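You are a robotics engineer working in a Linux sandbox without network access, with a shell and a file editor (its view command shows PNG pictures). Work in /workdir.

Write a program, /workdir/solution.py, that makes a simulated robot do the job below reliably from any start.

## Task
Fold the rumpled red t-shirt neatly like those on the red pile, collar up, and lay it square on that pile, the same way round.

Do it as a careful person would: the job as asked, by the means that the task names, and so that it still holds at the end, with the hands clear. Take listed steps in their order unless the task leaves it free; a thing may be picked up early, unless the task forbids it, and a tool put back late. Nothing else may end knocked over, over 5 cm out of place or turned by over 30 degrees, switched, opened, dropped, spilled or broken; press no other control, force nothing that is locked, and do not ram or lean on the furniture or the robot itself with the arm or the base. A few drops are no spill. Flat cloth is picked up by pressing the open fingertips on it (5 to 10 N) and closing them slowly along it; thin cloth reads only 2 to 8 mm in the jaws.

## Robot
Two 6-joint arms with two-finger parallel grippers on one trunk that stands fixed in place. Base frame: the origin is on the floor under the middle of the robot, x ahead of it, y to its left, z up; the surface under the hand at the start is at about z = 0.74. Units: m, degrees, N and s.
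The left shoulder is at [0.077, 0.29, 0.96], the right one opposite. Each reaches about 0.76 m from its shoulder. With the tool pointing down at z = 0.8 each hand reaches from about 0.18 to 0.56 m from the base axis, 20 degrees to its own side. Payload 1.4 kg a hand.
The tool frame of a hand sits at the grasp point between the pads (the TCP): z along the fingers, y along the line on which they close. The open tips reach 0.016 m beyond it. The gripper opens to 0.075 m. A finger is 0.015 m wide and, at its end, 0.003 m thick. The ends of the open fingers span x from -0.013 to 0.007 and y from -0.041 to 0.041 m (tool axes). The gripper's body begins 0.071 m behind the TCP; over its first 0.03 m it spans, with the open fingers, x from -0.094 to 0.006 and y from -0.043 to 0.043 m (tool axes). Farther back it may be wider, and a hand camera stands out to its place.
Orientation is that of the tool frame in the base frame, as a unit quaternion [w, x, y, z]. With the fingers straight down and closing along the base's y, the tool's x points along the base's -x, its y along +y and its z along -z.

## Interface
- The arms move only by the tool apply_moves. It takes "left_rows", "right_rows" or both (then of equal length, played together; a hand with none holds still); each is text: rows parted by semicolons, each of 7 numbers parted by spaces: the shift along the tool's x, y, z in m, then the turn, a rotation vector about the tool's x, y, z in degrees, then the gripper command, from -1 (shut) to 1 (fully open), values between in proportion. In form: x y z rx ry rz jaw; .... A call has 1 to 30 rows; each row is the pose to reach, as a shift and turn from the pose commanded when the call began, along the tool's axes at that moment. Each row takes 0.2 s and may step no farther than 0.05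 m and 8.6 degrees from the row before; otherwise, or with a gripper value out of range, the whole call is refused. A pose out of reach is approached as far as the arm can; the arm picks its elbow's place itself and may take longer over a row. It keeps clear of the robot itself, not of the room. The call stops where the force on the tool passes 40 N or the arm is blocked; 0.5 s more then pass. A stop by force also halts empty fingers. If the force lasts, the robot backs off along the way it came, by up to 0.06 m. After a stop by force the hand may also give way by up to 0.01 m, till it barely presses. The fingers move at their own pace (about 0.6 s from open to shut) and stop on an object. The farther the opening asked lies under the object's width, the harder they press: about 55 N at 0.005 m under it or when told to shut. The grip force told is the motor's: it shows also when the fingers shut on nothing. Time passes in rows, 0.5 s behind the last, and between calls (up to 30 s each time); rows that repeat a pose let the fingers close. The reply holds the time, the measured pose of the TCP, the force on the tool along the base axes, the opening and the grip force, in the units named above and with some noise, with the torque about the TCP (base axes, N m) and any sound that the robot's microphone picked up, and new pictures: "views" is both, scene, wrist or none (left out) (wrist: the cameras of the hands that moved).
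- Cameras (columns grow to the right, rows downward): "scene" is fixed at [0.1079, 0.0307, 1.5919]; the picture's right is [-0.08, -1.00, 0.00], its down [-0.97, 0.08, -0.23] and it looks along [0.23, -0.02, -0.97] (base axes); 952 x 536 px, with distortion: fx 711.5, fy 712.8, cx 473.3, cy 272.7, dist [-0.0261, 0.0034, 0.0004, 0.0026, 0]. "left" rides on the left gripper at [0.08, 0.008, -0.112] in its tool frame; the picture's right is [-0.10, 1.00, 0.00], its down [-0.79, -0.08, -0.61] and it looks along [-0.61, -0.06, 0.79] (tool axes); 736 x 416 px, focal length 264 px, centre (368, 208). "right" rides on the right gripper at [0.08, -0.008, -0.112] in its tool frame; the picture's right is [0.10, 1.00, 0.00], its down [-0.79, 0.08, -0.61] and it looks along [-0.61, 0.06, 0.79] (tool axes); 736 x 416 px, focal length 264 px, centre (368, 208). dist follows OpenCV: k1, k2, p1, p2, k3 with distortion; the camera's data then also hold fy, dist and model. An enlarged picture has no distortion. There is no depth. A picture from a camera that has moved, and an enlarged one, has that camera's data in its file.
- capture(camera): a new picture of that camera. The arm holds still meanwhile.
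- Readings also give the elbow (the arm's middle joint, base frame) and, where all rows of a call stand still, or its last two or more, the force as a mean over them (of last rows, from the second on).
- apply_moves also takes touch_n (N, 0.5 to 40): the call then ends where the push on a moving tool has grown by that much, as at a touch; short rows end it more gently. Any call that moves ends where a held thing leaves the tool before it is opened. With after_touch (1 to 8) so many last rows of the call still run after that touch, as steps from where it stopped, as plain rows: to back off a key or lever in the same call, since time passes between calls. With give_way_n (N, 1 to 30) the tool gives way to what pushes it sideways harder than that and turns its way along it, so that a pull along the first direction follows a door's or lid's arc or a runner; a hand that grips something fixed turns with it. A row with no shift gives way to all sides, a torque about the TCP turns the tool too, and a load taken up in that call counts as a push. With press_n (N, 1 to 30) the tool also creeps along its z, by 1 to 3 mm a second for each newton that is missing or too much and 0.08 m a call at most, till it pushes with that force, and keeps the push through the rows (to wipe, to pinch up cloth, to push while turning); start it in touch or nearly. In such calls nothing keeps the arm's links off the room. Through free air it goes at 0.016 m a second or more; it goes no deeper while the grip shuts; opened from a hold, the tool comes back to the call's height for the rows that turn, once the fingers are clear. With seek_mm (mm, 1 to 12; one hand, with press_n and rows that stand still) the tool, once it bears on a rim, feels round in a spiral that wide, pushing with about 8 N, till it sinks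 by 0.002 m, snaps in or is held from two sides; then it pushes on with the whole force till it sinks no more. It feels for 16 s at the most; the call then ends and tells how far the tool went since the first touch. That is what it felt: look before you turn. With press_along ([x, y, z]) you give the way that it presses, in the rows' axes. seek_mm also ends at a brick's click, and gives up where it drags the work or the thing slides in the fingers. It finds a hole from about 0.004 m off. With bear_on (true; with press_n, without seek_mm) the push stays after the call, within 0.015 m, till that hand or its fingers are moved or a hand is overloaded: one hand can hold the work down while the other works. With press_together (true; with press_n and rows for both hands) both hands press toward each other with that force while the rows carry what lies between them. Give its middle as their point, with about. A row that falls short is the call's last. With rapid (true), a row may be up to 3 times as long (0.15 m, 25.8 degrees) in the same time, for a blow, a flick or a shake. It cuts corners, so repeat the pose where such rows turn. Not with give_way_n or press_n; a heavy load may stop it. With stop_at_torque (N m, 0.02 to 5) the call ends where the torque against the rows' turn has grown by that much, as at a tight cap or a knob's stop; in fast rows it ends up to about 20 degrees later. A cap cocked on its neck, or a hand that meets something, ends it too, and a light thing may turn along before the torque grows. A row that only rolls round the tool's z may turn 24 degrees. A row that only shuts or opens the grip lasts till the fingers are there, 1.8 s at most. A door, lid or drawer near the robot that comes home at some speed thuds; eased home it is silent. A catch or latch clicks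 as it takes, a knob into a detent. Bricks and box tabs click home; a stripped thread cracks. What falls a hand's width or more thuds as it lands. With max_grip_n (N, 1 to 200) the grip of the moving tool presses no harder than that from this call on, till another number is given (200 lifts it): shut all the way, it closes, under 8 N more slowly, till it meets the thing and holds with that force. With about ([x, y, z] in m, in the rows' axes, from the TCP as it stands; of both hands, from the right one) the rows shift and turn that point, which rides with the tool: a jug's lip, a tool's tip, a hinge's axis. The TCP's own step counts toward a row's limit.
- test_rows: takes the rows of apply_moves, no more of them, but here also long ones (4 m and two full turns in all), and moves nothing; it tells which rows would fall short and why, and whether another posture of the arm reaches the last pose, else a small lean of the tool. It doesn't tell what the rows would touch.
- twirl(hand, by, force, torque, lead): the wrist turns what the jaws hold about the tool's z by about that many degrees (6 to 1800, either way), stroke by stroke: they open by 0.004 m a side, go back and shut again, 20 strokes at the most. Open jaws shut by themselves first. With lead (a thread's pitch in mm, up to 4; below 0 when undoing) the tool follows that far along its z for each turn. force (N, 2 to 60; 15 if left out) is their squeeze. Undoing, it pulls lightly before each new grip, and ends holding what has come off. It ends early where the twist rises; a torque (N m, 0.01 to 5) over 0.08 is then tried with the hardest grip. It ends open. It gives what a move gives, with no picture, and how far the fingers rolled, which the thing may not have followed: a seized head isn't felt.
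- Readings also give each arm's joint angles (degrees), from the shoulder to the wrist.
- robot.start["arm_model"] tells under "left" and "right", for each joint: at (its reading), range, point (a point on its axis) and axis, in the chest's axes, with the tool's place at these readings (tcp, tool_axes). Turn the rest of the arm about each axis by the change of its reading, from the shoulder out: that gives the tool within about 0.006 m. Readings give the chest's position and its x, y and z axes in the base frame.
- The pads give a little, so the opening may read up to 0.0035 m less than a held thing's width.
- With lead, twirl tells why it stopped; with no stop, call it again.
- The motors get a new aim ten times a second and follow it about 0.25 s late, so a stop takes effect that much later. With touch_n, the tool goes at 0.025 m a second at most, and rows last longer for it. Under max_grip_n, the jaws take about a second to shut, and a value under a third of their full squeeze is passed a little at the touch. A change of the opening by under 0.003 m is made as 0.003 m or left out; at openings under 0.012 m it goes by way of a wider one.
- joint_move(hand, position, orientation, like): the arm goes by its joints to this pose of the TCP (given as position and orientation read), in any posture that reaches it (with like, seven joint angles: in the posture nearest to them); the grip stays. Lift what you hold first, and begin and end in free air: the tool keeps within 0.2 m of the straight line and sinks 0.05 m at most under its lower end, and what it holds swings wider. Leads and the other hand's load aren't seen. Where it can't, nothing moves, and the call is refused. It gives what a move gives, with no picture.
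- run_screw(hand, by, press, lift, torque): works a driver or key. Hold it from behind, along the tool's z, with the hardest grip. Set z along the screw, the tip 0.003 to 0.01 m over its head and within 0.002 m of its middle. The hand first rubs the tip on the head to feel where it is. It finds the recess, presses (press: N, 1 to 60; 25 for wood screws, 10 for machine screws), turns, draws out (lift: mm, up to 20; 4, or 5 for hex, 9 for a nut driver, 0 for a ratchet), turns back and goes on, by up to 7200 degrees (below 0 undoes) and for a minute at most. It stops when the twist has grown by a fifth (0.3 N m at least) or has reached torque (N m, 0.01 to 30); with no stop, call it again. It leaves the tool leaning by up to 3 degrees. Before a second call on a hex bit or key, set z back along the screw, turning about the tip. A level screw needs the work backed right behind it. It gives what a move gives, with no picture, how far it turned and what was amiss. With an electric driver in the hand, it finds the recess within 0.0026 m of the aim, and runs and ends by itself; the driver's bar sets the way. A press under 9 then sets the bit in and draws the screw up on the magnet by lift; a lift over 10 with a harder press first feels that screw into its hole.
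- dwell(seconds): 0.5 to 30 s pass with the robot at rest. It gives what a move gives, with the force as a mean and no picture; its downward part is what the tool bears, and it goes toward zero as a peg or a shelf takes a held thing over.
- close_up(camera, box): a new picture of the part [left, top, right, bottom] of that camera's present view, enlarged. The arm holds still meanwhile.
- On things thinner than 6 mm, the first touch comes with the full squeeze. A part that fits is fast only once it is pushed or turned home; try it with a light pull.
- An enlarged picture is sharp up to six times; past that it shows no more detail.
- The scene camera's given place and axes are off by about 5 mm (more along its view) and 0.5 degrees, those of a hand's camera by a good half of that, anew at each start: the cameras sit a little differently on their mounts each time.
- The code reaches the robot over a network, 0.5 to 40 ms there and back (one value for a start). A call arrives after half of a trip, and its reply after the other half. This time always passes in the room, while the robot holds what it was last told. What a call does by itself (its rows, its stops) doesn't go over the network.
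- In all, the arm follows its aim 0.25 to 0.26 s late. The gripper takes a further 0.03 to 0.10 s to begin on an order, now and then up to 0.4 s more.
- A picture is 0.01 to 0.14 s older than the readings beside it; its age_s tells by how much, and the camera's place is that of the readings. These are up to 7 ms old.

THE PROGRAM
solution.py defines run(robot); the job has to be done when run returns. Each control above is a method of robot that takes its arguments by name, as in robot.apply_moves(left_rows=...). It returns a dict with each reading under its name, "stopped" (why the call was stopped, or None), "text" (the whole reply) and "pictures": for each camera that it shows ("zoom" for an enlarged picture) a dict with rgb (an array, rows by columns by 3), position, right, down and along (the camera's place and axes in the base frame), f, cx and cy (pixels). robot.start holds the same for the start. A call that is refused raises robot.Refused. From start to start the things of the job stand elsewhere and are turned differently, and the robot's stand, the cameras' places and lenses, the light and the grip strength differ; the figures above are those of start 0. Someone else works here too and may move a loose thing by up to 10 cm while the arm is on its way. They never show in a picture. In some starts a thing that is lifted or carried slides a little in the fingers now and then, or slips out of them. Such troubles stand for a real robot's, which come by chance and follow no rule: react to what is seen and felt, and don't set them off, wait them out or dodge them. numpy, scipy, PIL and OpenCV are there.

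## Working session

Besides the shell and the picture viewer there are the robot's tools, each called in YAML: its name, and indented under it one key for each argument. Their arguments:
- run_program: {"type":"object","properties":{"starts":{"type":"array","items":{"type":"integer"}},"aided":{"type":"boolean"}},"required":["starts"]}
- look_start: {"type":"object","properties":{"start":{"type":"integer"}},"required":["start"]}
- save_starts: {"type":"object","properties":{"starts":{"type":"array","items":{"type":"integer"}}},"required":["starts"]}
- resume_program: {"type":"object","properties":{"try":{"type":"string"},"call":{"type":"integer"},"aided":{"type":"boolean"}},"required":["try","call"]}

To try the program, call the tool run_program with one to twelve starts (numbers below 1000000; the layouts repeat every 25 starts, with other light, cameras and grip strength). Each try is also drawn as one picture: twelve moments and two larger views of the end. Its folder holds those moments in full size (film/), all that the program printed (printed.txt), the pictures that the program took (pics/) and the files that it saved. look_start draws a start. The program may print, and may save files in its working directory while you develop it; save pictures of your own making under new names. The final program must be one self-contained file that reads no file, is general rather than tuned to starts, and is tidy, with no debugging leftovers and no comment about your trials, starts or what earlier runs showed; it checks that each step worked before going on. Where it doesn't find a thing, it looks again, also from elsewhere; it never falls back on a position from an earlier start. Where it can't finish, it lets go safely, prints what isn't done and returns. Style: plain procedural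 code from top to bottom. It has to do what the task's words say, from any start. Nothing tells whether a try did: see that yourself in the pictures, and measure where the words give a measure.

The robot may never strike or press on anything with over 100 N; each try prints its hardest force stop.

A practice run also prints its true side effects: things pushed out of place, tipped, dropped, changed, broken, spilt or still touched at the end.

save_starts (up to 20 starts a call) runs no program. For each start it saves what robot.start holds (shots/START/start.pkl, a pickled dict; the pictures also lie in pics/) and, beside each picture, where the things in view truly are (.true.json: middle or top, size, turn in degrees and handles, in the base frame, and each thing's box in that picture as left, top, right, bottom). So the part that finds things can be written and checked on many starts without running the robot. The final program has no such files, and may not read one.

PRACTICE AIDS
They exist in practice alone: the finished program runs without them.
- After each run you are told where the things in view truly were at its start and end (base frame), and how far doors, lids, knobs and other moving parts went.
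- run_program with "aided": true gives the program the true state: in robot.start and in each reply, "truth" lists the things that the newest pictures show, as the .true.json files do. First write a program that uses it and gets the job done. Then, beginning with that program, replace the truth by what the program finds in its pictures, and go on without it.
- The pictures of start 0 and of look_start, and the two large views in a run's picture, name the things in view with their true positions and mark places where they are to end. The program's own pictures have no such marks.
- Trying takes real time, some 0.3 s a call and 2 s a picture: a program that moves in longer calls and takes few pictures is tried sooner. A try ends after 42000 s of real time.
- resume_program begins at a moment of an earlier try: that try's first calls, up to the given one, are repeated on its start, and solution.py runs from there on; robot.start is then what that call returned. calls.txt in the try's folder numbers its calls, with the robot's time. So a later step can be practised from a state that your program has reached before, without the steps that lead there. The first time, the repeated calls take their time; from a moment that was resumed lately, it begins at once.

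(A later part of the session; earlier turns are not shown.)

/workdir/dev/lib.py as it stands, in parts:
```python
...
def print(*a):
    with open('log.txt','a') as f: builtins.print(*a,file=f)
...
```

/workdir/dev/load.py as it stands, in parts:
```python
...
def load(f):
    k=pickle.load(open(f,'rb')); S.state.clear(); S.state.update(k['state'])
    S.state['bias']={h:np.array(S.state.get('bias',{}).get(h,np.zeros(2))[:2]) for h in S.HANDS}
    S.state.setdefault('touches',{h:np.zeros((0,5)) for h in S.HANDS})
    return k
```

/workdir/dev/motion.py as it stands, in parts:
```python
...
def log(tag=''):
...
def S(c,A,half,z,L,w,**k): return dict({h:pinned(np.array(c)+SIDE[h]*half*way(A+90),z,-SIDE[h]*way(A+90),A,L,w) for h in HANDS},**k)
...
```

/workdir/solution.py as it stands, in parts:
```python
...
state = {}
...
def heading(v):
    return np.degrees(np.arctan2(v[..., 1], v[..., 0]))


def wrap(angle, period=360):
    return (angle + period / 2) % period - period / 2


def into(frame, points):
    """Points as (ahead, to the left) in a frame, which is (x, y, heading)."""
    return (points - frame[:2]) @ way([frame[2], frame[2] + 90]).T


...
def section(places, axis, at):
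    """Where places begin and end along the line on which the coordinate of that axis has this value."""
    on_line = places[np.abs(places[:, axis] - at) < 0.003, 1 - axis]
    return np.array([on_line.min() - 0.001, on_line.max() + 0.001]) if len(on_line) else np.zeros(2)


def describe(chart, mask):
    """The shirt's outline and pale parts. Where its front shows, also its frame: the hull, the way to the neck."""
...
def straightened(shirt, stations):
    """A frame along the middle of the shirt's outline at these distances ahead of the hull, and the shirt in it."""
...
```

View /workdir/pics/a.png

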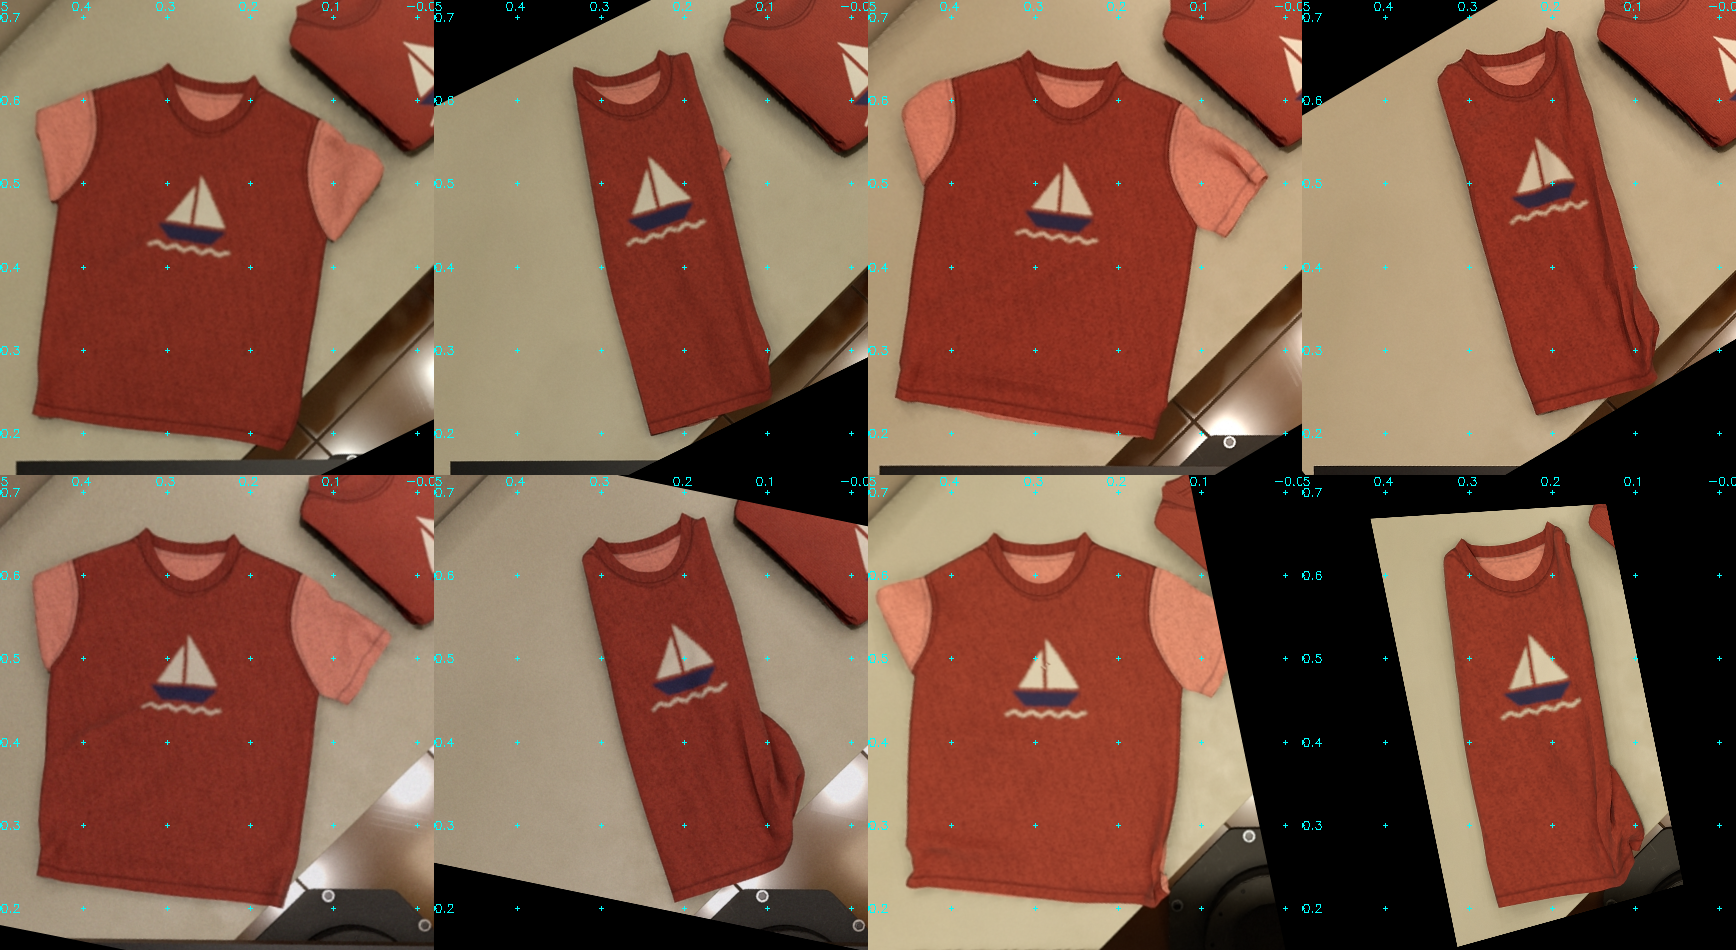

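```bash
cd /workdir && cat > dev/skew.py <<'EOF'
"""skew.py first-run: slack of the flap from askew pinches against the strip's bulge"""
import os,sys,pickle,glob,re,numpy as np; sys.path.insert(0,'/workdir'); import solution as S
from solution import *
S.dbg=lambda *a:0
rows=[]
for d in sorted(glob.glob('/workdir/runs/0[5-9]*'),key=lambda s:(int(s.split('start')[1])%25,s)):
    n=int(d.split('start')[1])
    if int(d[14:17])<int(sys.argv[1]) or not os.path.exists(d+'/log.txt'): continue
    L=open(d+'/log.txt').read().split('\n')
    looks={}
    for f in sorted(glob.glob(d+'/k*_look.pkl')):
        k=pickle.load(open(f,'rb')); looks[k['state']['reply']['time_s']]=k
    seen=set()
    for i,l in enumerate(L):
        if ' SIDES ' not in l: continue
        t0=float(re.search(r'\|([\d.]+)\]',l).group(1))
        if t0 in seen: continue
        seen.add(t0); later=[t for t in looks if t>t0+1]
        if not later: continue
        t1=min(later); hd=float(re.search(r'SIDES \[([^\]]*)\]',l).group(1).split()[2]); frame=np.array(re.search(r'SIDES \[([^\]]*)\]',l).group(1).split(),float)
        P={}; W={}; top=False
        for m in L[i:]:
            if not m or float(re.search(r'\|([\d.]+)\]',m).group(1))>t1: break
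            for h,p,a,w in re.findall(r'\|([lr]) \[([^\]]*)\] \[([^\]]*)\] e=\[[^\]]*\] F=\[[^\]]*\] w=([\d.]+)',m):
                p=np.array(p.split(),float); a=np.array(a.split(),float); w=float(w)
                if p[2]>1.0 and w<0.01 and P: top=True; W.setdefault(h,w)
                if not top and p[2]<0.79 and w>0.015: P[h]=(p,a,w)
        if len(P)<2 or not top: continue
        at={h:into(frame,P[h][0][:2]) for h in P}; hem,sho=sorted(P,key=lambda h:at[h][0]); side=np.sign(at[hem][1]+at[sho][1])
        line=heading(P[sho][0]-P[hem][0]); sk={h:wrap(P[h][1][0]-line,180) for h in P}
        e={h:side*P[h][2]*np.sin(np.radians(sk[h]))*1000 for h in P}; slack=e[hem]-e[sho]
        k=looks[t1]; state.clear(); state.update(k['state'])
        if k['mask'] is None: continue
        sh=describe(k['chart'],k['mask'])
        if sh['neck'] is None: continue
        fr,pl=straightened(sh,np.arange(-0.06,0.13,0.02)); R=np.array([section(pl,0,a) for a in np.arange(-0.22,0.15,0.02)])
        if section(pl,1,0)[0]>-0.2: continue
        r=side*R[:,int(side>0)]; st=np.arange(-0.22,0.15,0.02); o=-side*R[:,int(side<0)]; w=r+o
        bulge=(w[:8].max()-np.median(w[8:]))*1000
        rows.append((e[hem],e[sho],bulge,n%25))
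        print(d[14:],'L%d'%(n%25),'side %d'%side,'hem',hem,'skew %4.0f %4.0f'%(sk[hem],sk[sho]),'open %.0f %.0f'%(P[hem][2]*1000,P[sho][2]*1000),'w %.1f %.1f'%(W.get(hem,0)*1000,W.get(sho,0)*1000),'e %4.0f %4.0f'%(e[hem],e[sho]),'slack %4.0f'%slack,'bulge %3.0f'%bulge,'width %.0f'%(np.median(w[8:])*1000),'neck %3.0f'%(side*into(fr,sh['neck'])[1]*1000))
R=np.array(rows); print(np.linalg.lstsq(np.c_[R[:,:2],np.ones(len(R))],R[:,2],rcond=None)[0],np.corrcoef(R[:,0]-R[:,1],R[:,2])[0,1])
EOF
python3 dev/skew.py 56
```

```text
058_start5201 L1 side -1 hem r skew  -15  -15 open 37 37 w 3.2 3.8 e   10    9 slack    0 bulge   1 width 160 neck   5
058_start5201 L1 side -1 hem l skew    1   -0 open 37 37 w 3.2 2.4 e   -0    0 slack   -1 bulge  13 width 145 neck -17
064_start7102 L2 side -1 hem r skew  -23   -7 open 37 37 w 3.2 3.2 e   14    4 slack   10 bulge  17 width 157 neck   7
069_start8102 L2 side -1 hem r skew  -14  -14 open 48 37 w 3.4 2.7 e   12    9 slack    3 bulge  16 width 168 neck  10
063_start6003 L3 side 1 hem r skew    1  -13 open 36 36 w 3.2 2.9 e    1   -8 slack    9 bulge   3 width 158 neck   3
064_start7108 L8 side 1 hem r skew   -0   -7 open 37 38 w 3.1 2.5 e   -0   -5 slack    5 bulge   5 width 160 neck   6
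057_start4109 L9 side -1 hem r skew  -30    0 open 38 38 w 2.6 3.6 e   19   -0 slack   19 bulge  17 width 166 neck -11
057_start4134 L9 side -1 hem r skew  -32   -2 open 37 37 w 3.4 2.5 e   20    2 slack   18 bulge  10 width 161 neck -28
057_start4134 L9 side 1 hem l skew    1  -45 open 37 37 w 2.9 2.5 e    0  -26 slack   27 bulge  -6 width 187 neck -11
058_start5209 L9 side -1 hem r skew  -31   -0 open 37 37 w 3.2 3.2 e   19    0 slack   19 bulge  27 width 157 neck -15
058_start5209 L9 side -1 hem l skew   90   45 open 43 46 w 2.8 2.8 e  -43  -32 slack  -11 bulge -32 width 352 neck  17
058_start5209 L9 side -1 hem r skew  -45    0 open 37 37 w 3.8 2.8 e   26   -0 slack   26 bulge  33 width 173 neck  -7
058_start5209 L9 side -1 hem r skew  -29    1 open 37 37 w 3.2 2.8 e   18   -0 slack   19 bulge  16 width 161 neck -10
063_start6209 L9 side -1 hem r skew  -32   -2 open 37 38 w 3.4 3.1 e   20    2 slack   18 bulge   1 width 163 neck -19
063_start6209 L9 side -1 hem r skew  -31   -1 open 48 38 w 3.7 2.5 e   24    0 slack   24 bulge   1 width 174 neck -18
064_start7109 L9 side -1 hem r skew   46    1 open 48 38 w 3.1 2.9 e  -34   -1 slack  -34 bulge  18 width 158 neck  -3
064_start7134 L9 side -1 hem r skew  -31   -1 open 48 37 w 4.3 2.9 e   25    1 slack   24 bulge  11 width 157 neck -23
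064_start7134 L9 side -1 hem r skew  -30   -0 open 37 37 w 3.6 2.9 e   19    0 slack   18 bulge   4 width 178 neck -21
069_start8109 L9 side -1 hem r skew  -31   -8 open 48 37 w 3.4 2.5 e   25    5 slack   19 bulge  13 width 163 neck  -8
072_start30709 L9 side -1 hem r skew  -30   -0 open 37 37 w 3.3 2.4 e   18    0 slack   18 bulge   4 width 162 neck  -9
069_start8111 L11 side 1 hem r skew    0  -14 open 38 37 w 2.9 3.8 e    0   -9 slack    9 bulge  13 width 148 neck  -3
063_start6012 L12 side -1 hem r skew  -14  -13 open 37 37 w 3.4 3.1 e    9    9 slack    1 bulge   4 width 157 neck  -8
063_start6013 L13 side -1 hem l skew   13   12 open 37 37 w 3.6 2.9 e   -8   -8 slack   -1 bulge   2 width 155 neck  -7
063_start6013 L13 side -1 hem l skew   -1   13 open 37 37 w 3.8 2.6 e    1   -8 slack    9 bulge   6 width 162 neck   4
064_start7113 L13 side -1 hem l skew   13    6 open 38 37 w 3.5 2.6 e   -8   -4 slack   -5 bulge  12 width 153 neck  -5
069_start8113 L13 side -1 hem r skew  -23   -8 open 36 36 w 3.0 2.7 e   14    5 slack    9 bulge  23 width 157 neck   4
057_start4114 L14 side -1 hem r skew  -29    0 open 37 38 w 3.0 3.0 e   18   -0 slack   18 bulge   8 width 157 neck   0
058_start5014 L14 side -1 hem r skew  -44    1 open 48 36 w 3.0 3.3 e   33   -1 slack   34 bulge  38 width 157 neck   3
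058_start5014 L14 side -1 hem r skew  -41    4 open 37 36 w 3.3 3.6 e   24   -2 slack   26 bulge  33 width 170 neck  10
058_start5014 L14 side -1 hem r skew  -42    3 open 58 36 w 4.0 2.6 e   39   -2 slack   41 bulge  22 width 158 neck   5
063_start6114 L14 side -1 hem r skew  -29    1 open 37 37 w 3.0 2.7 e   18   -1 slack   19 bulge   8 width 158 neck   3
063_start6214 L14 side 1 hem r skew   26  -34 open 47 37 w 2.5 3.4 e   21  -20 slack   42 bulge   2 width 152 neck  -6
063_start6214 L14 side -1 hem r skew  -25    4 open 48 38 w 2.8 3.4 e   21   -2 slack   23 bulge  -3 width 177 neck  -5
064_start7114 L14 side -1 hem r skew  -29    2 open 37 38 w 2.8 2.8 e   18   -1 slack   19 bulge  -2 width 165 neck   2
064_start7139 L14 side -1 hem r skew   54  -19 open 48 37 w 3.9 2.8 e  -39   12 slack  -51 bulge  13 width 160 neck   0
069_start8114 L14 side -1 hem r skew  -29    1 open 37 37 w 2.9 2.7 e   18   -1 slack   18 bulge  10 width 156 neck  -0
072_start30714 L14 side -1 hem r skew  -30   -1 open 37 37 w 2.8 2.8 e   18    0 slack   18 bulge   9 width 168 neck  11
072_start955789 L14 side -1 hem r skew  -38   -1 open 37 37 w 2.7 2.7 e   23    1 slack   22 bulge  27 width 165 neck   6
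064_start7115 L15 side -1 hem r skew  -14   -7 open 37 37 w 2.9 2.9 e    9    4 slack    4 bulge   4 width 165 neck   2
063_start6016 L16 side -1 hem r skew  -15    1 open 37 37 w 3.4 4.0 e    9   -1 slack   10 bulge  10 width 157 neck   2
058_start5019 L19 side -1 hem r skew  -44    1 open 58 37 w 2.5 3.0 e   40   -0 slack   41 bulge  27 width 163 neck   4
058_start5019 L19 side -1 hem r skew  -43    1 open 38 37 w 3.2 2.8 e   26   -0 slack   26 bulge  22 width 167 neck   3
058_start5019 L19 side -1 hem r skew  -42    3 open 37 37 w 3.0 3.0 e   25   -2 slack   27 bulge  17 width 161 neck   5
059_start5019 L19 side -1 hem r skew  -21   -1 open 37 37 w 1.8 3.0 e   13    1 slack   13 bulge  13 width 157 neck   6
060_start5019 L19 side -1 hem r skew  -31   -1 open 37 37 w 2.5 3.0 e   19    1 slack   18 bulge  25 width 160 neck   5
061_start5019 L19 side -1 hem r skew  -31   -1 open 37 37 w 2.5 2.5 e   19    1 slack   18 bulge   9 width 161 neck   6
062_start5019 L19 side -1 hem r skew  -31   -1 open 37 37 w 2.5 2.5 e   19    1 slack   18 bulge   1 width 160 neck   4
063_start6119 L19 side -1 hem r skew  -41    3 open 37 37 w 2.8 4.0 e   24   -2 slack   26 bulge  15 width 152 neck   7
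064_start7119 L19 side -1 hem r skew  -35    2 open 37 37 w 2.9 3.4 e   21   -1 slack   22 bulge  19 width 160 neck   3
064_start7144 L19 side -1 hem r skew  -38   -1 open 37 37 w 2.7 3.6 e   22    1 slack   22 bulge  16 width 154 neck   2
072_start30719 L19 side -1 hem r skew  -36    1 open 48 37 w 3.9 3.2 e   29   -0 slack   29 bulge  31 width 167 neck   3
057_start4122 L22 side -1 hem r skew  -29    1 open 48 37 w 3.2 2.7 e   23   -1 slack   24 bulge  34 width 166 neck -13
057_start4147 L22 side -1 hem r skew  -30    0 open 48 37 w 3.5 2.7 e   24   -0 slack   24 bulge  52 width 173 neck -13
057_start4147 L22 side 1 hem l skew   88   88 open 34 34 w 2.7 3.5 e   33   34 slack   -0 bulge -27 width 345 neck  40
057_start4147 L22 side -1 hem l skew  -13   47 open 48 37 w 4.3 1.6 e   11  -27 slack   38 bulge  10 width 177 neck  16
058_start5022 L22 side -1 hem r skew  -30    0 open 58 38 w 3.3 3.3 e   29   -0 slack   29 bulge  35 width 174 neck -20
058_start5022 L22 side -1 hem r skew  -30   -0 open 48 37 w 3.3 3.3 e   24    0 slack   24 bulge  35 width 170 neck -12
058_start5022 L22 side -1 hem r skew  -48   -2 open 37 37 w 3.0 3.7 e   28    1 slack   27 bulge  26 width 172 neck  -8
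058_start5047 L22 side -1 hem r skew  -30   -0 open 48 37 w 3.2 3.2 e   24    0 slack   24 bulge  31 width 171 neck -16
058_start5047 L22 side -1 hem r skew  -29    2 open 48 37 w 3.5 3.2 e   23   -2 slack   24 bulge  29 width 161 neck  -5
063_start6122 L22 side -1 hem r skew  -29   -0 open 48 37 w 3.2 3.4 e   24    0 slack   23 bulge  16 width 160 neck -13
063_start6222 L22 side -1 hem r skew  -29   -0 open 57 37 w 3.5 2.9 e   28    0 slack   28 bulge  27 width 161 neck -15
063_start6222 L22 side -1 hem r skew  -28    1 open 48 37 w 3.2 3.0 e   23   -0 slack   23 bulge  16 width 167 neck -23
064_start7147 L22 side -1 hem r skew  -34   -9 open 37 38 w 2.8 3.2 e   21    6 slack   15 bulge   9 width 159 neck -18
069_start8122 L22 side -1 hem r skew  -34   -2 open 58 38 w 4.2 3.1 e   33    1 slack   31 bulge  12 width 151 neck -13
063_start6023 L23 side -1 hem r skew  -89  -89 open 46 46 w 2.9 2.6 e   45   46 slack   -0 bulge -16 width 341 neck -12
063_start6023 L23 side 1 hem r skew    1  -13 open 48 36 w 4.2 3.3 e    1   -8 slack    9 bulge  13 width 165 neck  -2
[ 0.371 -0.285  7.471] 0.3788611816976905
```

```bash
cd /workdir; ls src dev; wc -l src/* solution.py; ls runs | tail -30
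```

```text
dev:
__pycache__
build.sh
cal.py
cv.py
dry.py
ed.py
edge.py
edge2.py
exp_head.py
f
fin.py
fin2.py
final.sh
hv.py
jv.py
jz.py
l.sh
land.py
last.py
last.sh
lib.py
load.py
lv.py
mis.py
mock.py
mocks.sh
motion.py
neck.py
pick.py
pin.py
rej.py
seq.py
sf.py
sheet.py
skew.py
st.py
steps.sh
sv.py
tilt.py
tilt2.py
touch.py
u.py
x.sh
xs.py
xv.py
xx.sh
z.py

src:
a_head.py
b_arm.py
c_move.py
d_see.py
e_find.py
f_plan.py
g_steps.py
   125 src/a_head.py
   159 src/b_arm.py
   177 src/c_move.py
   182 src/d_see.py
   192 src/e_find.py
   242 src/f_plan.py
   470 src/g_steps.py
  1547 solution.py
  3094 total
069_start8114
069_start8122
070_start137637
070_start145867
070_start214149
070_start235228
070_start246084
070_start254461
070_start465293
070_start616357
070_start82095
070_start868021
070_start928194
070_start973323
071_start160380
071_start329075
071_start428113
071_start462958
071_start653153
071_start658904
071_start829615
071_start856406
071_start878577
071_start912776
071_start955789
071_start978572
072_start30709
072_start30714
072_start30719
072_start955789
```

```bash
cd /workdir; cat src/g_steps*
```

```text
# ---------------------------------------------------------------- opening the shirt

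def follows(*steps):
    """Whether the last step taken was one of these."""
    return any(step in steps for step in state["steps"][-1:])


def cuff_of(shirt, sleeve):
    """Where to pinch a sleeve: a little within its outermost corner."""
    corner = sleeve[np.argmax(length(sleeve - shirt["points"].mean(0)))]
    return corner + 0.033 * unit(unit(sleeve.mean(0) - corner) + unit(shirt["points"].mean(0) - corner))


def rim_of(cloth, angle):
    """Where to pinch the outermost part, in a direction, of the cloth at these places."""
    corner = cloth[np.argmax(cloth @ way(angle))]
    return corner + 0.021 * unit(cloth[length(cloth - corner) < 0.05].mean(0) - corner)


def open_heap(shirt):
    """Draws aside the cloth that covers a peeping cuff, takes that cuff as well, and spreads the shirt by the two."""
    if area(shirt["mask"]) > 0.05 or not shirt["pale"] or len(shirt["pale"][0]) > 900 or len(state["steps"]) > 1:
        return False
    park()
    peeping = shirt["pale"][0].mean(0)
    outward = heading(peeping - shirt["points"].mean(0))
    cover = rim_of(shirt["points"], outward + 42)
    ends = cover + 0.19 * way(outward + np.arange(100, 161, 10))
    end = ends[np.argmin(reach_cost("right", ends, 0.1) + lack(ends[:, 0] - 0.25) + np.arange(len(ends)) * 0.15)]
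    dbg("OPEN HEAP", outward, cover, end, inside(state["table"], TABLE_SIZE, end))  # dbg
    if inside(state["table"], TABLE_SIZE, end) < -0.02:
        return False
    if grasp(shirt, {"right": cover}, grip_stance({"right": cover}, outward + 67, 0.03, ())[0]):
        yaw = state["right"][3]
        move(raised(present(["right"]), 0.058), stance({"right": pose_at(end, 0.103, yaw - 40)})[0])
        chart = chart_beside_pile(take_picture("scene"))
        found = patches((chart >= PALE) & (length(GRID - peeping) < 0.25), 0.008)
        shirt = describe(chart, found[0]) if found else None
        keep("look", chart=chart, mask=found[0] if found else None)  # dbg
        if holds("right") and shirt and shirt["pale"]:
            cuff = cuff_of(shirt, shirt["pale"][0])
            if grasp(shirt, {"left": cuff}, grip_stance({"left": cuff}, outward + 12, 0.03, ())[0]):
                hang_and_lay(BY_CORNERS, plan(present(), BY_CORNERS, 1, [((0, 0.18), (0.3, -0.01), 55)])[0], 1)
    let_go()
    return True


def spread_by_cuffs(shirt):
    """Hangs the shirt by its cuffs, or by a shoulder whose sleeve is hidden, and lays it down with its front up."""
    frame, cloth = shirt["frame"], shirt["points"]
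    if frame is None:
        return False
    sleeves = [[part for part in shirt["pale"] if 400 < len(part) < 4000
                and length(into(frame, part.mean(0)) - [0.07, 0.17 * side]) < 0.1] for side in (1, -1)]
    if shirt["neck"] is not None and follows(lay_on_pile, double_back):
        # What peeps out beside a folded shirt's chest belongs to its hem.
        sleeves, cloth = [[], []], cloth[inside(np.r_[shirt["neck"], frame[2]], np.array([0.04, 0.184]), cloth) > 0]
    elif not (all(sleeves) or any(sleeves) and shirt["neck"] is not None):
        return False
    cuffs = [cuff_of(shirt, parts[0]) if parts else rim_of(cloth, frame[2] + turn) for parts, turn in zip(sleeves, (55, -55))]
    points, cost = assign([cuffs])
    dbg("CUFFS", points, cost, list(map(len, sleeves)))  # dbg
    if cost > 45 or length(cuffs[0] - cuffs[1]) < 0.115:
        return False
    side, lay = -1 if points["left"] is cuffs[0] else 1, BY_CUFFS if all(sleeves) else BY_RIM
    for hand, point in points.items():
        point -= max(length(point + state["offset"] - BASE[hand][:2]) - 0.645, 0) * way(bearing(hand, point))
    start = frame_between(points)
    end = plan(points, lay, side, [((0.27, 0.14), (0.27, -0.14), 0)])[0]
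    return relay(shirt, points, start[2] - 0.4 * np.clip(start[2], -60, 60), 0.035 if any(sleeves) else 0.018, lay, side, end)


def smooth_by_hem(shirt):
    """Hangs the shirt by the corners of its hem, which lays it down flat."""
    if shirt["frame"] is None:
        return False
    frame, places = straightened(shirt, np.arange(-0.17, -0.02, 0.02))
    widths = np.ptp(sections_in_view(shirt, frame, np.arange(-0.18, -0.05, 0.02))[1], axis=1)
    if widths.min() < 0.255 or widths.max() > 0.35:
        return False
    corners = []
    for side in (1, -1):
        at = section(places, 1, side * 0.12)[0] + 0.021
        corners.append(out_of(frame, [at, side * (max(side * section(places, 0, at)) - 0.014)]))
    points, cost = assign([corners])
    dbg("HEM", points, cost)  # dbg
    if cost > 30 or length(corners[0] - corners[1]) < 0.21:
        return False
    side = trailing_side(points, shirt)
    lines = [((0.37, k * 0.08), (0, k * 0.085))[::side] + (0,) for k in (1, -1)]
    return relay(shirt, points, frame[2], 0.045, BY_HEM, side, plan(points, BY_HEM, side, lines)[0],
                 left=HEM_LAYERS, right=HEM_LAYERS)


def shake_out(shirt):
    """Hangs a shirt of no known shape by two places of its rim, and turns it over if it lies open with its back up.

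    What trails farthest after a lay is a corner. Hung by corner after corner, the shirt falls open.
    """
    rim = [rim_of(shirt["points"], angle) for angle in range(0, 360, 15)]
    last, corner = state["shaken"] if follows(shake_out) else (None, None)
    back_up = area(shirt["mask"]) > 0.095 and sum(map(len, shirt["pale"])) > 0.8 * len(shirt["points"])
    choices = []
    for i, j in zip(*np.triu_indices(len(rim), 1)):
        points, cost = assign([(rim[i], rim[j])])
        cost -= 80 * min(length(rim[i] - rim[j]), 0.27)
        cost -= 60 * abs(into(frame_between(points), shirt["points"].mean(0))[0]) * (3 if back_up else 1)
        old, new = sorted(HANDS, key=lambda hand: 0 if last is None else into(last, points[hand])[0])
        if last is not None:
            cost += 30 * min(length(points[old] - corner), 0.15) * (not back_up) - 90 * into(last, points[new])[0]
        choices.append((cost, points, new))
    for _, points, new in sorted(choices, key=lambda choice: choice[0])[:40:8]:
        dbg("SHAKE", points, new, back_up, area(shirt["mask"]))  # dbg
        start, side = frame_between(points), trailing_side(points, shirt) * (-1 if back_up else 1)
        end = plan(points, BY_RIM, side, [((0, k * 0.17), (0.3, 0))[::k] + (k * 60,) for k in (1, -1)])[0]
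        state["shaken"] = end + [0, 0, 90 - 90 * side], out_of(end, [0, SIDE[new] * 0.17])
        if relay(shirt, points, start[2], 0.03, BY_RIM, side, end):
            return True
    return False


def draw_near(shirt):
    """Drags the shirt with one hand to where both hands can reach it."""
    places = GRID[::10, ::10].reshape(-1, 2)
    cost = sum(reach_cost(hand, places - [0.08, 0]) + (length(places - BASE[hand][:2]) / 0.3) ** 2 for hand in HANDS)
    cost += lack(inside(state["table"], TABLE_SIZE, places) - 0.12) + lack(-inside(state["pile"], FOLDED_SIZE, places) - 0.14)
    end = places[cost.argmin()]
    choices = [(hand, rim_of(shirt["points"], angle)) for hand in HANDS for angle in range(0, 360, 30)]
    for hand, point in sorted(choices, key=lambda c: reach_cost(*c, 0, bearing(*c)) + 30 * length(c[1] - end)):
        goals = grip_stance({hand: point}, bearing(hand, point), 0.04, ())[0]
        if goals is None:
            continue
        dbg("DRAW", hand, point, end)  # dbg
        if grasp(shirt, {hand: point}, goals):
            yaw = state[hand][3] + bearing(hand, end) - bearing(hand, point)
            move(*stances({hand: pose_at(at, height, yaw)} for at, height in ((point, 0.07), ((point + end) / 2, 0.15), (end, 0.04))))
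        let_go()
        return True
    return False


# ---------------------------------------------------------------- folding it

def fold_line(places, neck, side):
    """Where to pinch shoulder and hem on one side of the shirt, if that side lies open all along."""
    rims = np.array([max(side * section(places, 0, at)) - side * neck[1] for at in (0.13, -0.03, -0.09, -0.15, -0.195)])
    shoulder, hem = neck[1] + side * (SIDE_FOLD + np.array([0, rims[-1] - HALF_BODY + 0.002]))
    line = np.array([(section(places, 1, shoulder)[1] - 0.019, shoulder), (section(places, 1, hem)[0] + 0.022, hem)])
    dbg("line?", side, rims, line.ravel())  # dbg
    straight = np.ptp(rims[1:]) < 0.022 and abs(rims[1:].mean() - HALF_BODY) < 0.025
    return line if straight and rims[0] > 0.12 and line[0, 0] - line[1, 0] > 0.34 else None


def fold_sides(shirt):
    """Hangs a shirt that lies at its full length from one fold line and lays it to and fro, which turns both sides under."""
    if shirt["neck"] is None:
        return False
    frame, places = straightened(shirt, np.arange(-0.19, -0.02, 0.02))
    neck = into(frame, shirt["neck"])
    dbg("flat?", neck, np.array([np.ptp(section(places, 0, at)) for at in (-0.2, -0.14, -0.08, -0.03)]))  # dbg
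    if neck[0] < 0.14 or abs(neck[1]) > 0.05 or any(abs(into(frame, part.mean(0))[1]) < 0.06 for part in shirt["pale"] if len(part) > 600):
        return False
    lines = [line for line in (fold_line(places, neck, side) for side in (1, -1)) if line is not None]
    if len(lines) < 2 and not follows(smooth_by_hem):
        return False
    choices = []
    for line in lines:
        for upper, lower in (HANDS, HANDS[::-1]):
            points = dict(zip((upper, lower), out_of(frame, line)))
            cost = pair_cost(points["left"], points["right"], 0, frame[2])
            if cost > 35:
                continue
            side = trailing_side(points, shirt)
            grips = [((0.03, 0), (0.13, 0))[::side * SIDE[upper]] + (0,)]
            end, trouble = plan(points, TO_AND_FRO, side, grips, upper)
            choices.append((cost + trouble, points, side, end, {lower: TWO_LAYERS}))
            dbg("SIDES", frame, points, cost, trouble)  # dbg
    choices.sort(key=lambda choice: choice[0])
    return any(relay(shirt, points, frame[2], 0.038, TO_AND_FRO, side, end, **needs)
               for cost, points, side, end, needs in choices if cost < 60)


def as_strip(shirt):
    """The frame in the middle of the last fold, and the width there, if the shirt lies as a strip with its neck in the middle."""
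    if shirt["neck"] is None:
        return None
    frame, places = straightened(shirt, np.arange(-0.2, 0.13, 0.02))
    widths = np.ptp(sections_in_view(shirt, frame, np.arange(-0.21, 0.1, 0.03))[1], axis=1)
    ends, neck = section(places, 1, 0), into(frame, shirt["neck"])
    dbg("strip?", frame, shirt["frame"], "widths", widths, "ends", ends, "neck", neck, [len(p) for p in shirt["pale"]])  # dbg
    even = np.abs(widths - STRIP_WIDTH).max() < 0.035 and abs(widths.mean() - STRIP_WIDTH) < 0.016
    if not even or abs(neck[1]) > 0.022 or ends[0] > -0.225:
        return None
    across = section(places, 0, LAST_FOLD)
    return np.r_[out_of(frame, [LAST_FOLD, across.mean()]), frame[2]], np.ptp(across)


# ---------------------------------------------------------------- laying it on the pile

def slide_pile(goal):
    """Pushes the pile sideways to the goal, with both fingertips against its lowest shirt."""
    pile = np.r_[state["pile"][:2], goal[2]]
    shift = into(pile, goal[:2])[1]
    if abs(shift) < 0.025:
        return True
    side = np.sign(shift)
    edge = -side * (FOLDED_SIZE[1] / 2 + ROUNDED_RIM) - 0.01
    push = pile[2] + 90 * side
    lean = (28 if side < 0 else 8) * way(push)
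    poses = [np.r_[out_of(pile, [0.008, edge + at]) + state["offset"], TABLE + height, wrap(push + 180), lean, 0.075]
             for at, height in ((-0.038 * side, 0.09), (-0.034 * side, 0.011), (shift, 0.011), (shift - 0.04 * side, 0.03))]
    poses = [raised({"right": pose}, sag("right", pose)) for pose in poses]
    dbg("SLIDE", pile, shift)  # dbg
    travel(poses[0])
    del state["pile"]
    move(poses[1], dict(poses[2], step=0.015), poses[2])
    went = into(pile, measured("right")[:2] - state["offset"])[1] - edge
    state["pile"] = np.r_[out_of(pile, [0, side * max(side * went, 0)]), pile[2]]
    park(poses[3:])
    follow_pile(take_picture("scene"))
    dbg("slid", state["pile"], into(goal, state["pile"][:2]))  # dbg
    return abs(into(goal, state["pile"][:2])[1]) < 0.04


def within_reach(frame, height, span):
    """The frame, drawn back till both hands reach."""
    for back in np.arange(0, 0.1, 0.004):
        wishes = side_by_side(ahead_of(frame, -back), height, span, dict.fromkeys(HANDS, (0, 0, 0)))
        if all(length(wishes[hand][:3] - BASE[hand]) < 0.776 for hand in HANDS):
            break
    return ahead_of(frame, -back)


def over_pile(target, span):
    """The (frame, height, span)s of the lay onto the pile, whose frame as the hands reckon is the target."""
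    pile = target - np.r_[state["offset"], 0]
    return [(within_reach(ahead_of(pile, ahead), height, span), height, span) for ahead, height in ONTO_PILE]


def front_marks(chart, frame):
    """How far ahead the neck lies in a frame about the chest, and how far aside the neck and the tip of the sails."""
    necks = patches((chart == PALE) & (length(GRID - out_of(frame, [0.08, 0])) < 0.075), 0.0003)
    if not necks or (chart[grown(necks[0], 2)] == UNSEEN).any():
        return None
    neck = into(frame, GRID[necks[0]]).mean(0)
    white = into(frame, GRID[(chart == OTHER) & (length(GRID - out_of(frame, neck - [0.078, 0])) < 0.045)])
    tip = white[white[:, 0] > white[:, 0].max() - 0.015].mean(0) if len(white) > 10 else neck
    return np.array([neck[0], (neck[1] + tip[1]) / 2])


def across_strip(fold, width):
    """The places and poses for pinching the strip on its last fold, so that the jaws catch the turned-under sides too.

    These sides hang straight when they are held near their middles, so the hands go as far in as there is room for
    them. They keep farther apart if the strip has to be turned far, since their fingers then twist the cloth.
    """
    choices = []
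    for inset in np.arange(0.03, 0.054 - 0.00013 * abs(wrap(fold[2] - state["pile"][2])), 0.005):
        span = width - 2 * inset
        points = {hand: out_of(fold, [0, SIDE[hand] * span / 2]) for hand in HANDS}
        goals, cost = grip_stance(points, fold[2] + 90, 0.075, over_pile(berth(), span)[::4], 6, (30, 10))
        choices.append((cost + 1000 * (goals is None) - 2000 * inset, points, goals))
    dbg("insets", [round(c[0]) for c in choices])  # dbg
    return min(choices, key=lambda choice: choice[0])[1:]


def carrying(path, tilts):
    """The legs of a move through (frame, height, span)s on which the hands keep their tilts toward the cloth."""
    return stances((side_by_side(*stage, tilts) for stage in path), 6)


def carry_to_pile(shirt, points, goals, target):
    """Lifts the strip across its middle, so that it hangs doubled, and lays it on the pile, collar first."""
    dbg("ONTO PILE", frame_between(points), target)  # dbg
    wanted = [0.079, into(frame_between(points), (shirt["neck"] + shirt["frame"][:2]) / 2)[1] - 0.003]
    if not grasp(shirt, points, goals, left=THREE_LAYERS, right=THREE_LAYERS):
        return False
    start, _, tilts = hold()
    span = length(between(*map(measured, HANDS))[:2]) + 0.001 + 0.00012 * abs(target[2] - start[2])
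    tilts = {hand: tilt + [0, 20, 0] for hand, tilt in tilts.items()}
    lift = [(start, 0.03, span), (start, 0.265, span), ((start + ahead_of(target, ONTO_PILE[0][0])) / 2, ONTO_PILE[0][1], span)]
    legs = carrying(lift + over_pile(target, span), tilts)
    arrived = move(*legs[1:4]) or all(length((state[hand] - legs[3][hand])[:3]) < 0.03 for hand in HANDS)
    if not (arrived and all(map(holds, HANDS))):
        if any(map(holds, HANDS)):
            move(*legs[2::-1])
        return False
    legs = legs[3:]
    for tries_left in (2, 1, 0):
        if not move(*legs) and state["left"][2] > TABLE + 0.15:
            move(*legs[2:])
        marks = front_marks(chart_of(take_picture("scene"), PILE_HEIGHT + 0.022), state["pile"])
        keep("laid", scene=state["last"], pile=state["pile"])  # dbg
        dbg("marks", marks, "wanted", wanted)  # dbg
        if marks is None or np.abs(marks - wanted).max() < 0.012 or not tries_left or not all(map(holds, HANDS)):
            break
        move(*legs[::-1])
        target = np.r_[out_of(target, np.clip(0.8 * (wanted - marks), -0.03, 0.03)), target[2]]
        legs = carrying(over_pile(target, span), tilts)
    return True


def outline_on_pile(picture, frame, height):
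    """What a picture shows around the pile, and the mask of the cloth there."""
    chart = chart_of(picture, height)
    found = patches((chart >= PALE) & (inside(frame, FOLDED_SIZE, GRID) > -0.06), 0.01)
    return chart, found[0] if found else inside(frame, FOLDED_SIZE, GRID) > -0.1


def collar_aside(places):
    """How far aside the collar lies, going by the dip between its two tips in the outline of these places."""
    asides = np.arange(-0.11, 0.11, 0.004)
    fronts = np.lib.stride_tricks.sliding_window_view([section(places, 1, aside)[1] for aside in asides], 25)
    dips = fronts[:, :4].max(1) + fronts[:, -4:].max(1) - 2 * fronts[:, 7:-7].mean(1)
    return asides[12:-12][dips > dips.max() - 0.002].mean()


def judge(before, after):
    """Compares pictures of the pile without and with the shirt, taken from the same place.

    Gives the worst miss of size, place, shape or smoothness as a share of what is allowed, and where the fold lies on the pile.
    """
    boat = find_print(*outline_on_pile(before, state["pile"], PILE_HEIGHT))[0]
    frame = state["pile"] if boat is None else ahead_of(boat, HULL_TO_MIDDLE)
    bare = into(frame, GRID[outline_on_pile(before, frame, PILE_HEIGHT - 0.008)[1]])
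    bare = bare[np.abs(bare[:, 1]) < min(bare[:, 1].max() + 0.01, 0.001 - bare[:, 1].min())]
    middle, scale = (bare.min(0) + bare.max(0)) / 2, np.clip(FOLDED_SIZE / np.ptp(bare, axis=0), 0.9, 1.1)
    chart, mask = outline_on_pile(after, frame, PILE_HEIGHT + 0.016)
    grid = (into(frame, GRID) - middle) * scale
    places, hull = grid[mask], grid[mask & (chart == BLUE)]
    low, high = np.transpose([np.percentile(places[:, 0], [0.5, 99.5]), np.percentile(places[:, 1], [0.1, 99.9])])
    fold = np.array([low[0], section(places, 0, low[0] + 0.04).mean()])
    light = from_above(after, cv2.blur(after["rgb"][..., 1], (3, 3)), PILE_HEIGHT + 0.016)
    neckline = grid[(light > 1.4 * value_at(light, GRID - 0.007 * way(frame[2])) + 5) & (length(grid - [0.095, 0]) < 0.055)]
    chest = shrunk(mask & (chart >= PALE), 4) & (np.abs(grid) < [0.04, 0.06]).all(-1)
    if len(neckline) < 20 or len(hull) < 60 or not chest.any():
        return np.inf, fold
    neck = np.median(neckline[neckline[:, 0] < np.percentile(neckline[:, 0], 2) + 0.012], 0)
    # Where the pile shows beside the shirt, a corner sticks out farther than it seems to.
    sides = np.median([section(places, 0, at) for at in np.arange(-0.08, 0.08, 0.01)], 0)
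    sticks_out = 1.3 * max(sides[0] - low[1], high[1] - sides[1])
    # Where the pile shows behind the shirt, the print tells where the shirt ends.
    hull, size = np.median(hull, 0), FOLDED_SIZE + 2 * ROUNDED_RIM
    rear = np.array([max(low[0], hull[0] + LAST_FOLD - 0.003), low[1]])
    collar = collar_aside(places)
    misses = np.abs(np.r_[high - rear - size, low + size / 2, rear + size / 2, high - size / 2, 0.9 * hull[1],
                          neck - (low + high) / 2 - [0.08, 0], collar - sides.mean(), 0.7 * (collar - hull[1])])
    shade = cv2.blur(np.log(from_above(after, cv2.blur(after["rgb"][..., 0], (5, 5)), PILE_HEIGHT + 0.016) + 10.0), (3, 3))
    crease = np.percentile(length(np.dstack(np.gradient(shade)))[chest], 97)
    dbg("JUDGE crease", round(crease * 1000), "size", (high - rear) * 1000, "low", low * 1000, "high", high * 1000, "out", round(sticks_out * 1000), "neck", neck * 1000, "hull", hull * 1000, "collar", round(collar * 1000), "miss", round(misses.max() * 1000), scale * 100)  # dbg
    return max(misses.max() / MOST_MISS, sticks_out / MOST_STICKING_OUT, crease / MOST_CREASE), fold


def lay_on_pile(shirt):
    """Brings the pile within reach and a shirt that lies as a strip onto it, and notes how neatly it lies there."""
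    strip = as_strip(shirt)
    if V("strip") and state["steps"].count(fold_sides) < 2: return False  # dbg
    points, goals = across_strip(*strip) if strip and abs(wrap(strip[0][2] - state["pile"][2])) < 75 else (None, None)
    if goals is None:
        return False
    state["extra"] = {"strip zoom": zoom(shirt["points"]), "fold": strip[0]}  # dbg
    slide_pile(berth())
    post = {"right": overlook("right", state["pile"], FOLDED_SIZE + 0.06)}
    travel(post)
    before = take_picture("right")
    middle = feel_for_pile()
    if state["pile seen"]:
        middle = (middle + state["pile"][:2] + state["offset"] / 2) / 2
    target = np.r_[middle, state["pile"][2] - 1]
    state["covered"] = carry_to_pile(shirt, points, goals, target)
    let_go()
    if state["covered"]:
        state["extra"]["zoom"] = zoom(out_of(state["pile"], [(a, b) for a in (-0.14, 0.14) for b in (-0.13, 0.13)]))  # dbg
        travel(post)
        state["miss"], fold = judge(before, take_picture("right"))
        keep("final", before=before, after=state["last"], **state.pop("extra"))  # dbg
        state["fold"] = np.r_[out_of(target, np.clip(fold, [-0.12, -0.03], [-0.1, 0.03])), target[2]]
    return True


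# ---------------------------------------------------------------- starting over

def lay_by_fold(fold, rims, floor):
    """Takes the shirt across its last fold, between the rims, and lays it doubled on the table with its shoulders in reach."""
    rims = rims.mean() + max(np.ptp(rims) / 2 - 0.025, 0.035) * np.array([-1, 1])
    points = {hand: out_of(fold, [0, np.clip(SIDE[hand] * 0.055, *rims)]) for hand in HANDS}
    end = plan(points, BY_FOLD, 1, [((0.215, 0.06), (0.215, -0.06), 90)])[0]
    goals = grip_stance(points, fold[2] + 90, 0.05, [(end, 0.02, 0.11)], inward=(30, 10), floor=floor)[0]
    if goals is None:
        return False
    if travel(stance(raised(goals, 0.06))[0]):
        gather(goals, out_of(fold, [0.2, 0]), dict.fromkeys(HANDS, TWO_LAYERS))
    taken = all(map(holds, HANDS))
    if taken:
        hang_and_lay(BY_FOLD, end, 1)
    let_go()
    return taken


def double_back(shirt):
    """Brings the shoulders of a strip that has gone wrong within reach."""
    if shirt["frame"] is None or not follows(fold_sides, lay_on_pile) or abs(shirt["frame"][2]) > 100:
        return False
    dbg("DOUBLE BACK", shirt["frame"])  # dbg
    fold = ahead_of(shirt["frame"], LAST_FOLD)
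    return lay_by_fold(fold, section(into(fold, shirt["points"]), 0, 0), 0)


def take_off_pile():
    """Lays the folded shirt on the table again."""
    dbg("TAKE OFF", state["fold"])  # dbg
    fold = ahead_of(state["fold"] - np.r_[state["offset"], 0], 0.028)
    state["covered"] = not lay_by_fold(fold, STRIP_WIDTH * np.array([-0.5, 0.5]), PILE_HEIGHT)
    return not state["covered"]


# ---------------------------------------------------------------- the whole job

def fold_and_stack():
    """Takes the most advanced step that the shirt is ready for, till it lies neatly on the pile. Gives what is left undone, or None."""
    for rounds_left in range(MOST_ROUNDS, 0, -1):
        shirt = look() or look()
        if time.time() - T0 > 6300: return "time"  # dbg
        if shirt is None:
            return "the shirt was not found on the table"
        steps = [step for step in (lay_on_pile, fold_sides, smooth_by_hem, spread_by_cuffs, double_back, open_heap)
                 if state["steps"][-3:].count(step) < 2]
        taken = next((step for step in steps + [shake_out, draw_near] if step(shirt)), None)
        if state["misfits"] != 1 or taken is None:
            state["steps"].append(taken)
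        if state["steps"][-2:] == [None, None]:
            return "the shirt lies out of the hands' reach"
        if V("attempt") and taken is lay_on_pile: return "attempt"  # dbg
        if not state["covered"]:
            continue
        if V("redo") and state["steps"].count(lay_on_pile) == 1: state["miss"] = 9  # dbg
        if V("once"): return "once"  # dbg
        print(f"The shirt lies on the pile, off by {state['miss']:.0%} of what is allowed.")
        if state["miss"] <= min(0.7 + 0.05 * state["steps"].count(lay_on_pile), 1):
            return None
        if time.time() - T0 > 5000: return "time"  # dbg
        if rounds_left < 10 or not (take_off_pile() or take_off_pile()):
            return "the shirt is on the pile, but does not lie neatly" if state["miss"] > 1 else None
    return "the shirt is not folded and lies on the table"


def run(robot):
    state.clear()
    state.update({"robot": robot, "reply": robot.start, "offset": np.zeros(2), "bias": {hand: np.zeros(2) for hand in HANDS},
                  "touches": {hand: np.zeros((0, 5)) for hand in HANDS},
                  "doubt": 0.015, "misfits": 0, "mounts": {}, "first red": {}, "covered": False, "steps": []})
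    for hand in HANDS:
        state[hand] = measured(hand)
        picture, axes = robot.start["pictures"][hand], tool_axes(state[hand])[0]
        state["mounts"][hand] = (picture["position"] - state[hand][:3]) @ axes, camera_axes(picture) @ axes, picture["f"]
    if not survey():
        print("Not done: the pile of folded shirts was not found.")
        return
    home = state["pile"]
    slides = length(berth() - home) > 0
    undone = fold_and_stack()
    if slides and not (slide_pile(home) or slide_pile(home)):
        print("Not done: the pile is not back in its place.")
    park()
    print(f"Not done: {undone}." if undone else "Done: the shirt lies folded on the pile.")
def zoom(points):  # dbg
    c, r, _ = project(state["scene"], np.c_[points, np.full(len(points), 0.77)])  # dbg
    box = [int(max(c.min() - 10, 0)), int(max(r.min() - 10, 0)), int(min(c.max() + 10, 951)), int(min(r.max() + 10, 535))]  # dbg
    if box[2] - box[0] > 60 and box[3] - box[1] > 60: return dict(state["robot"].close_up(camera="scene", box=box)["pictures"]["zoom"])  # dbg
```

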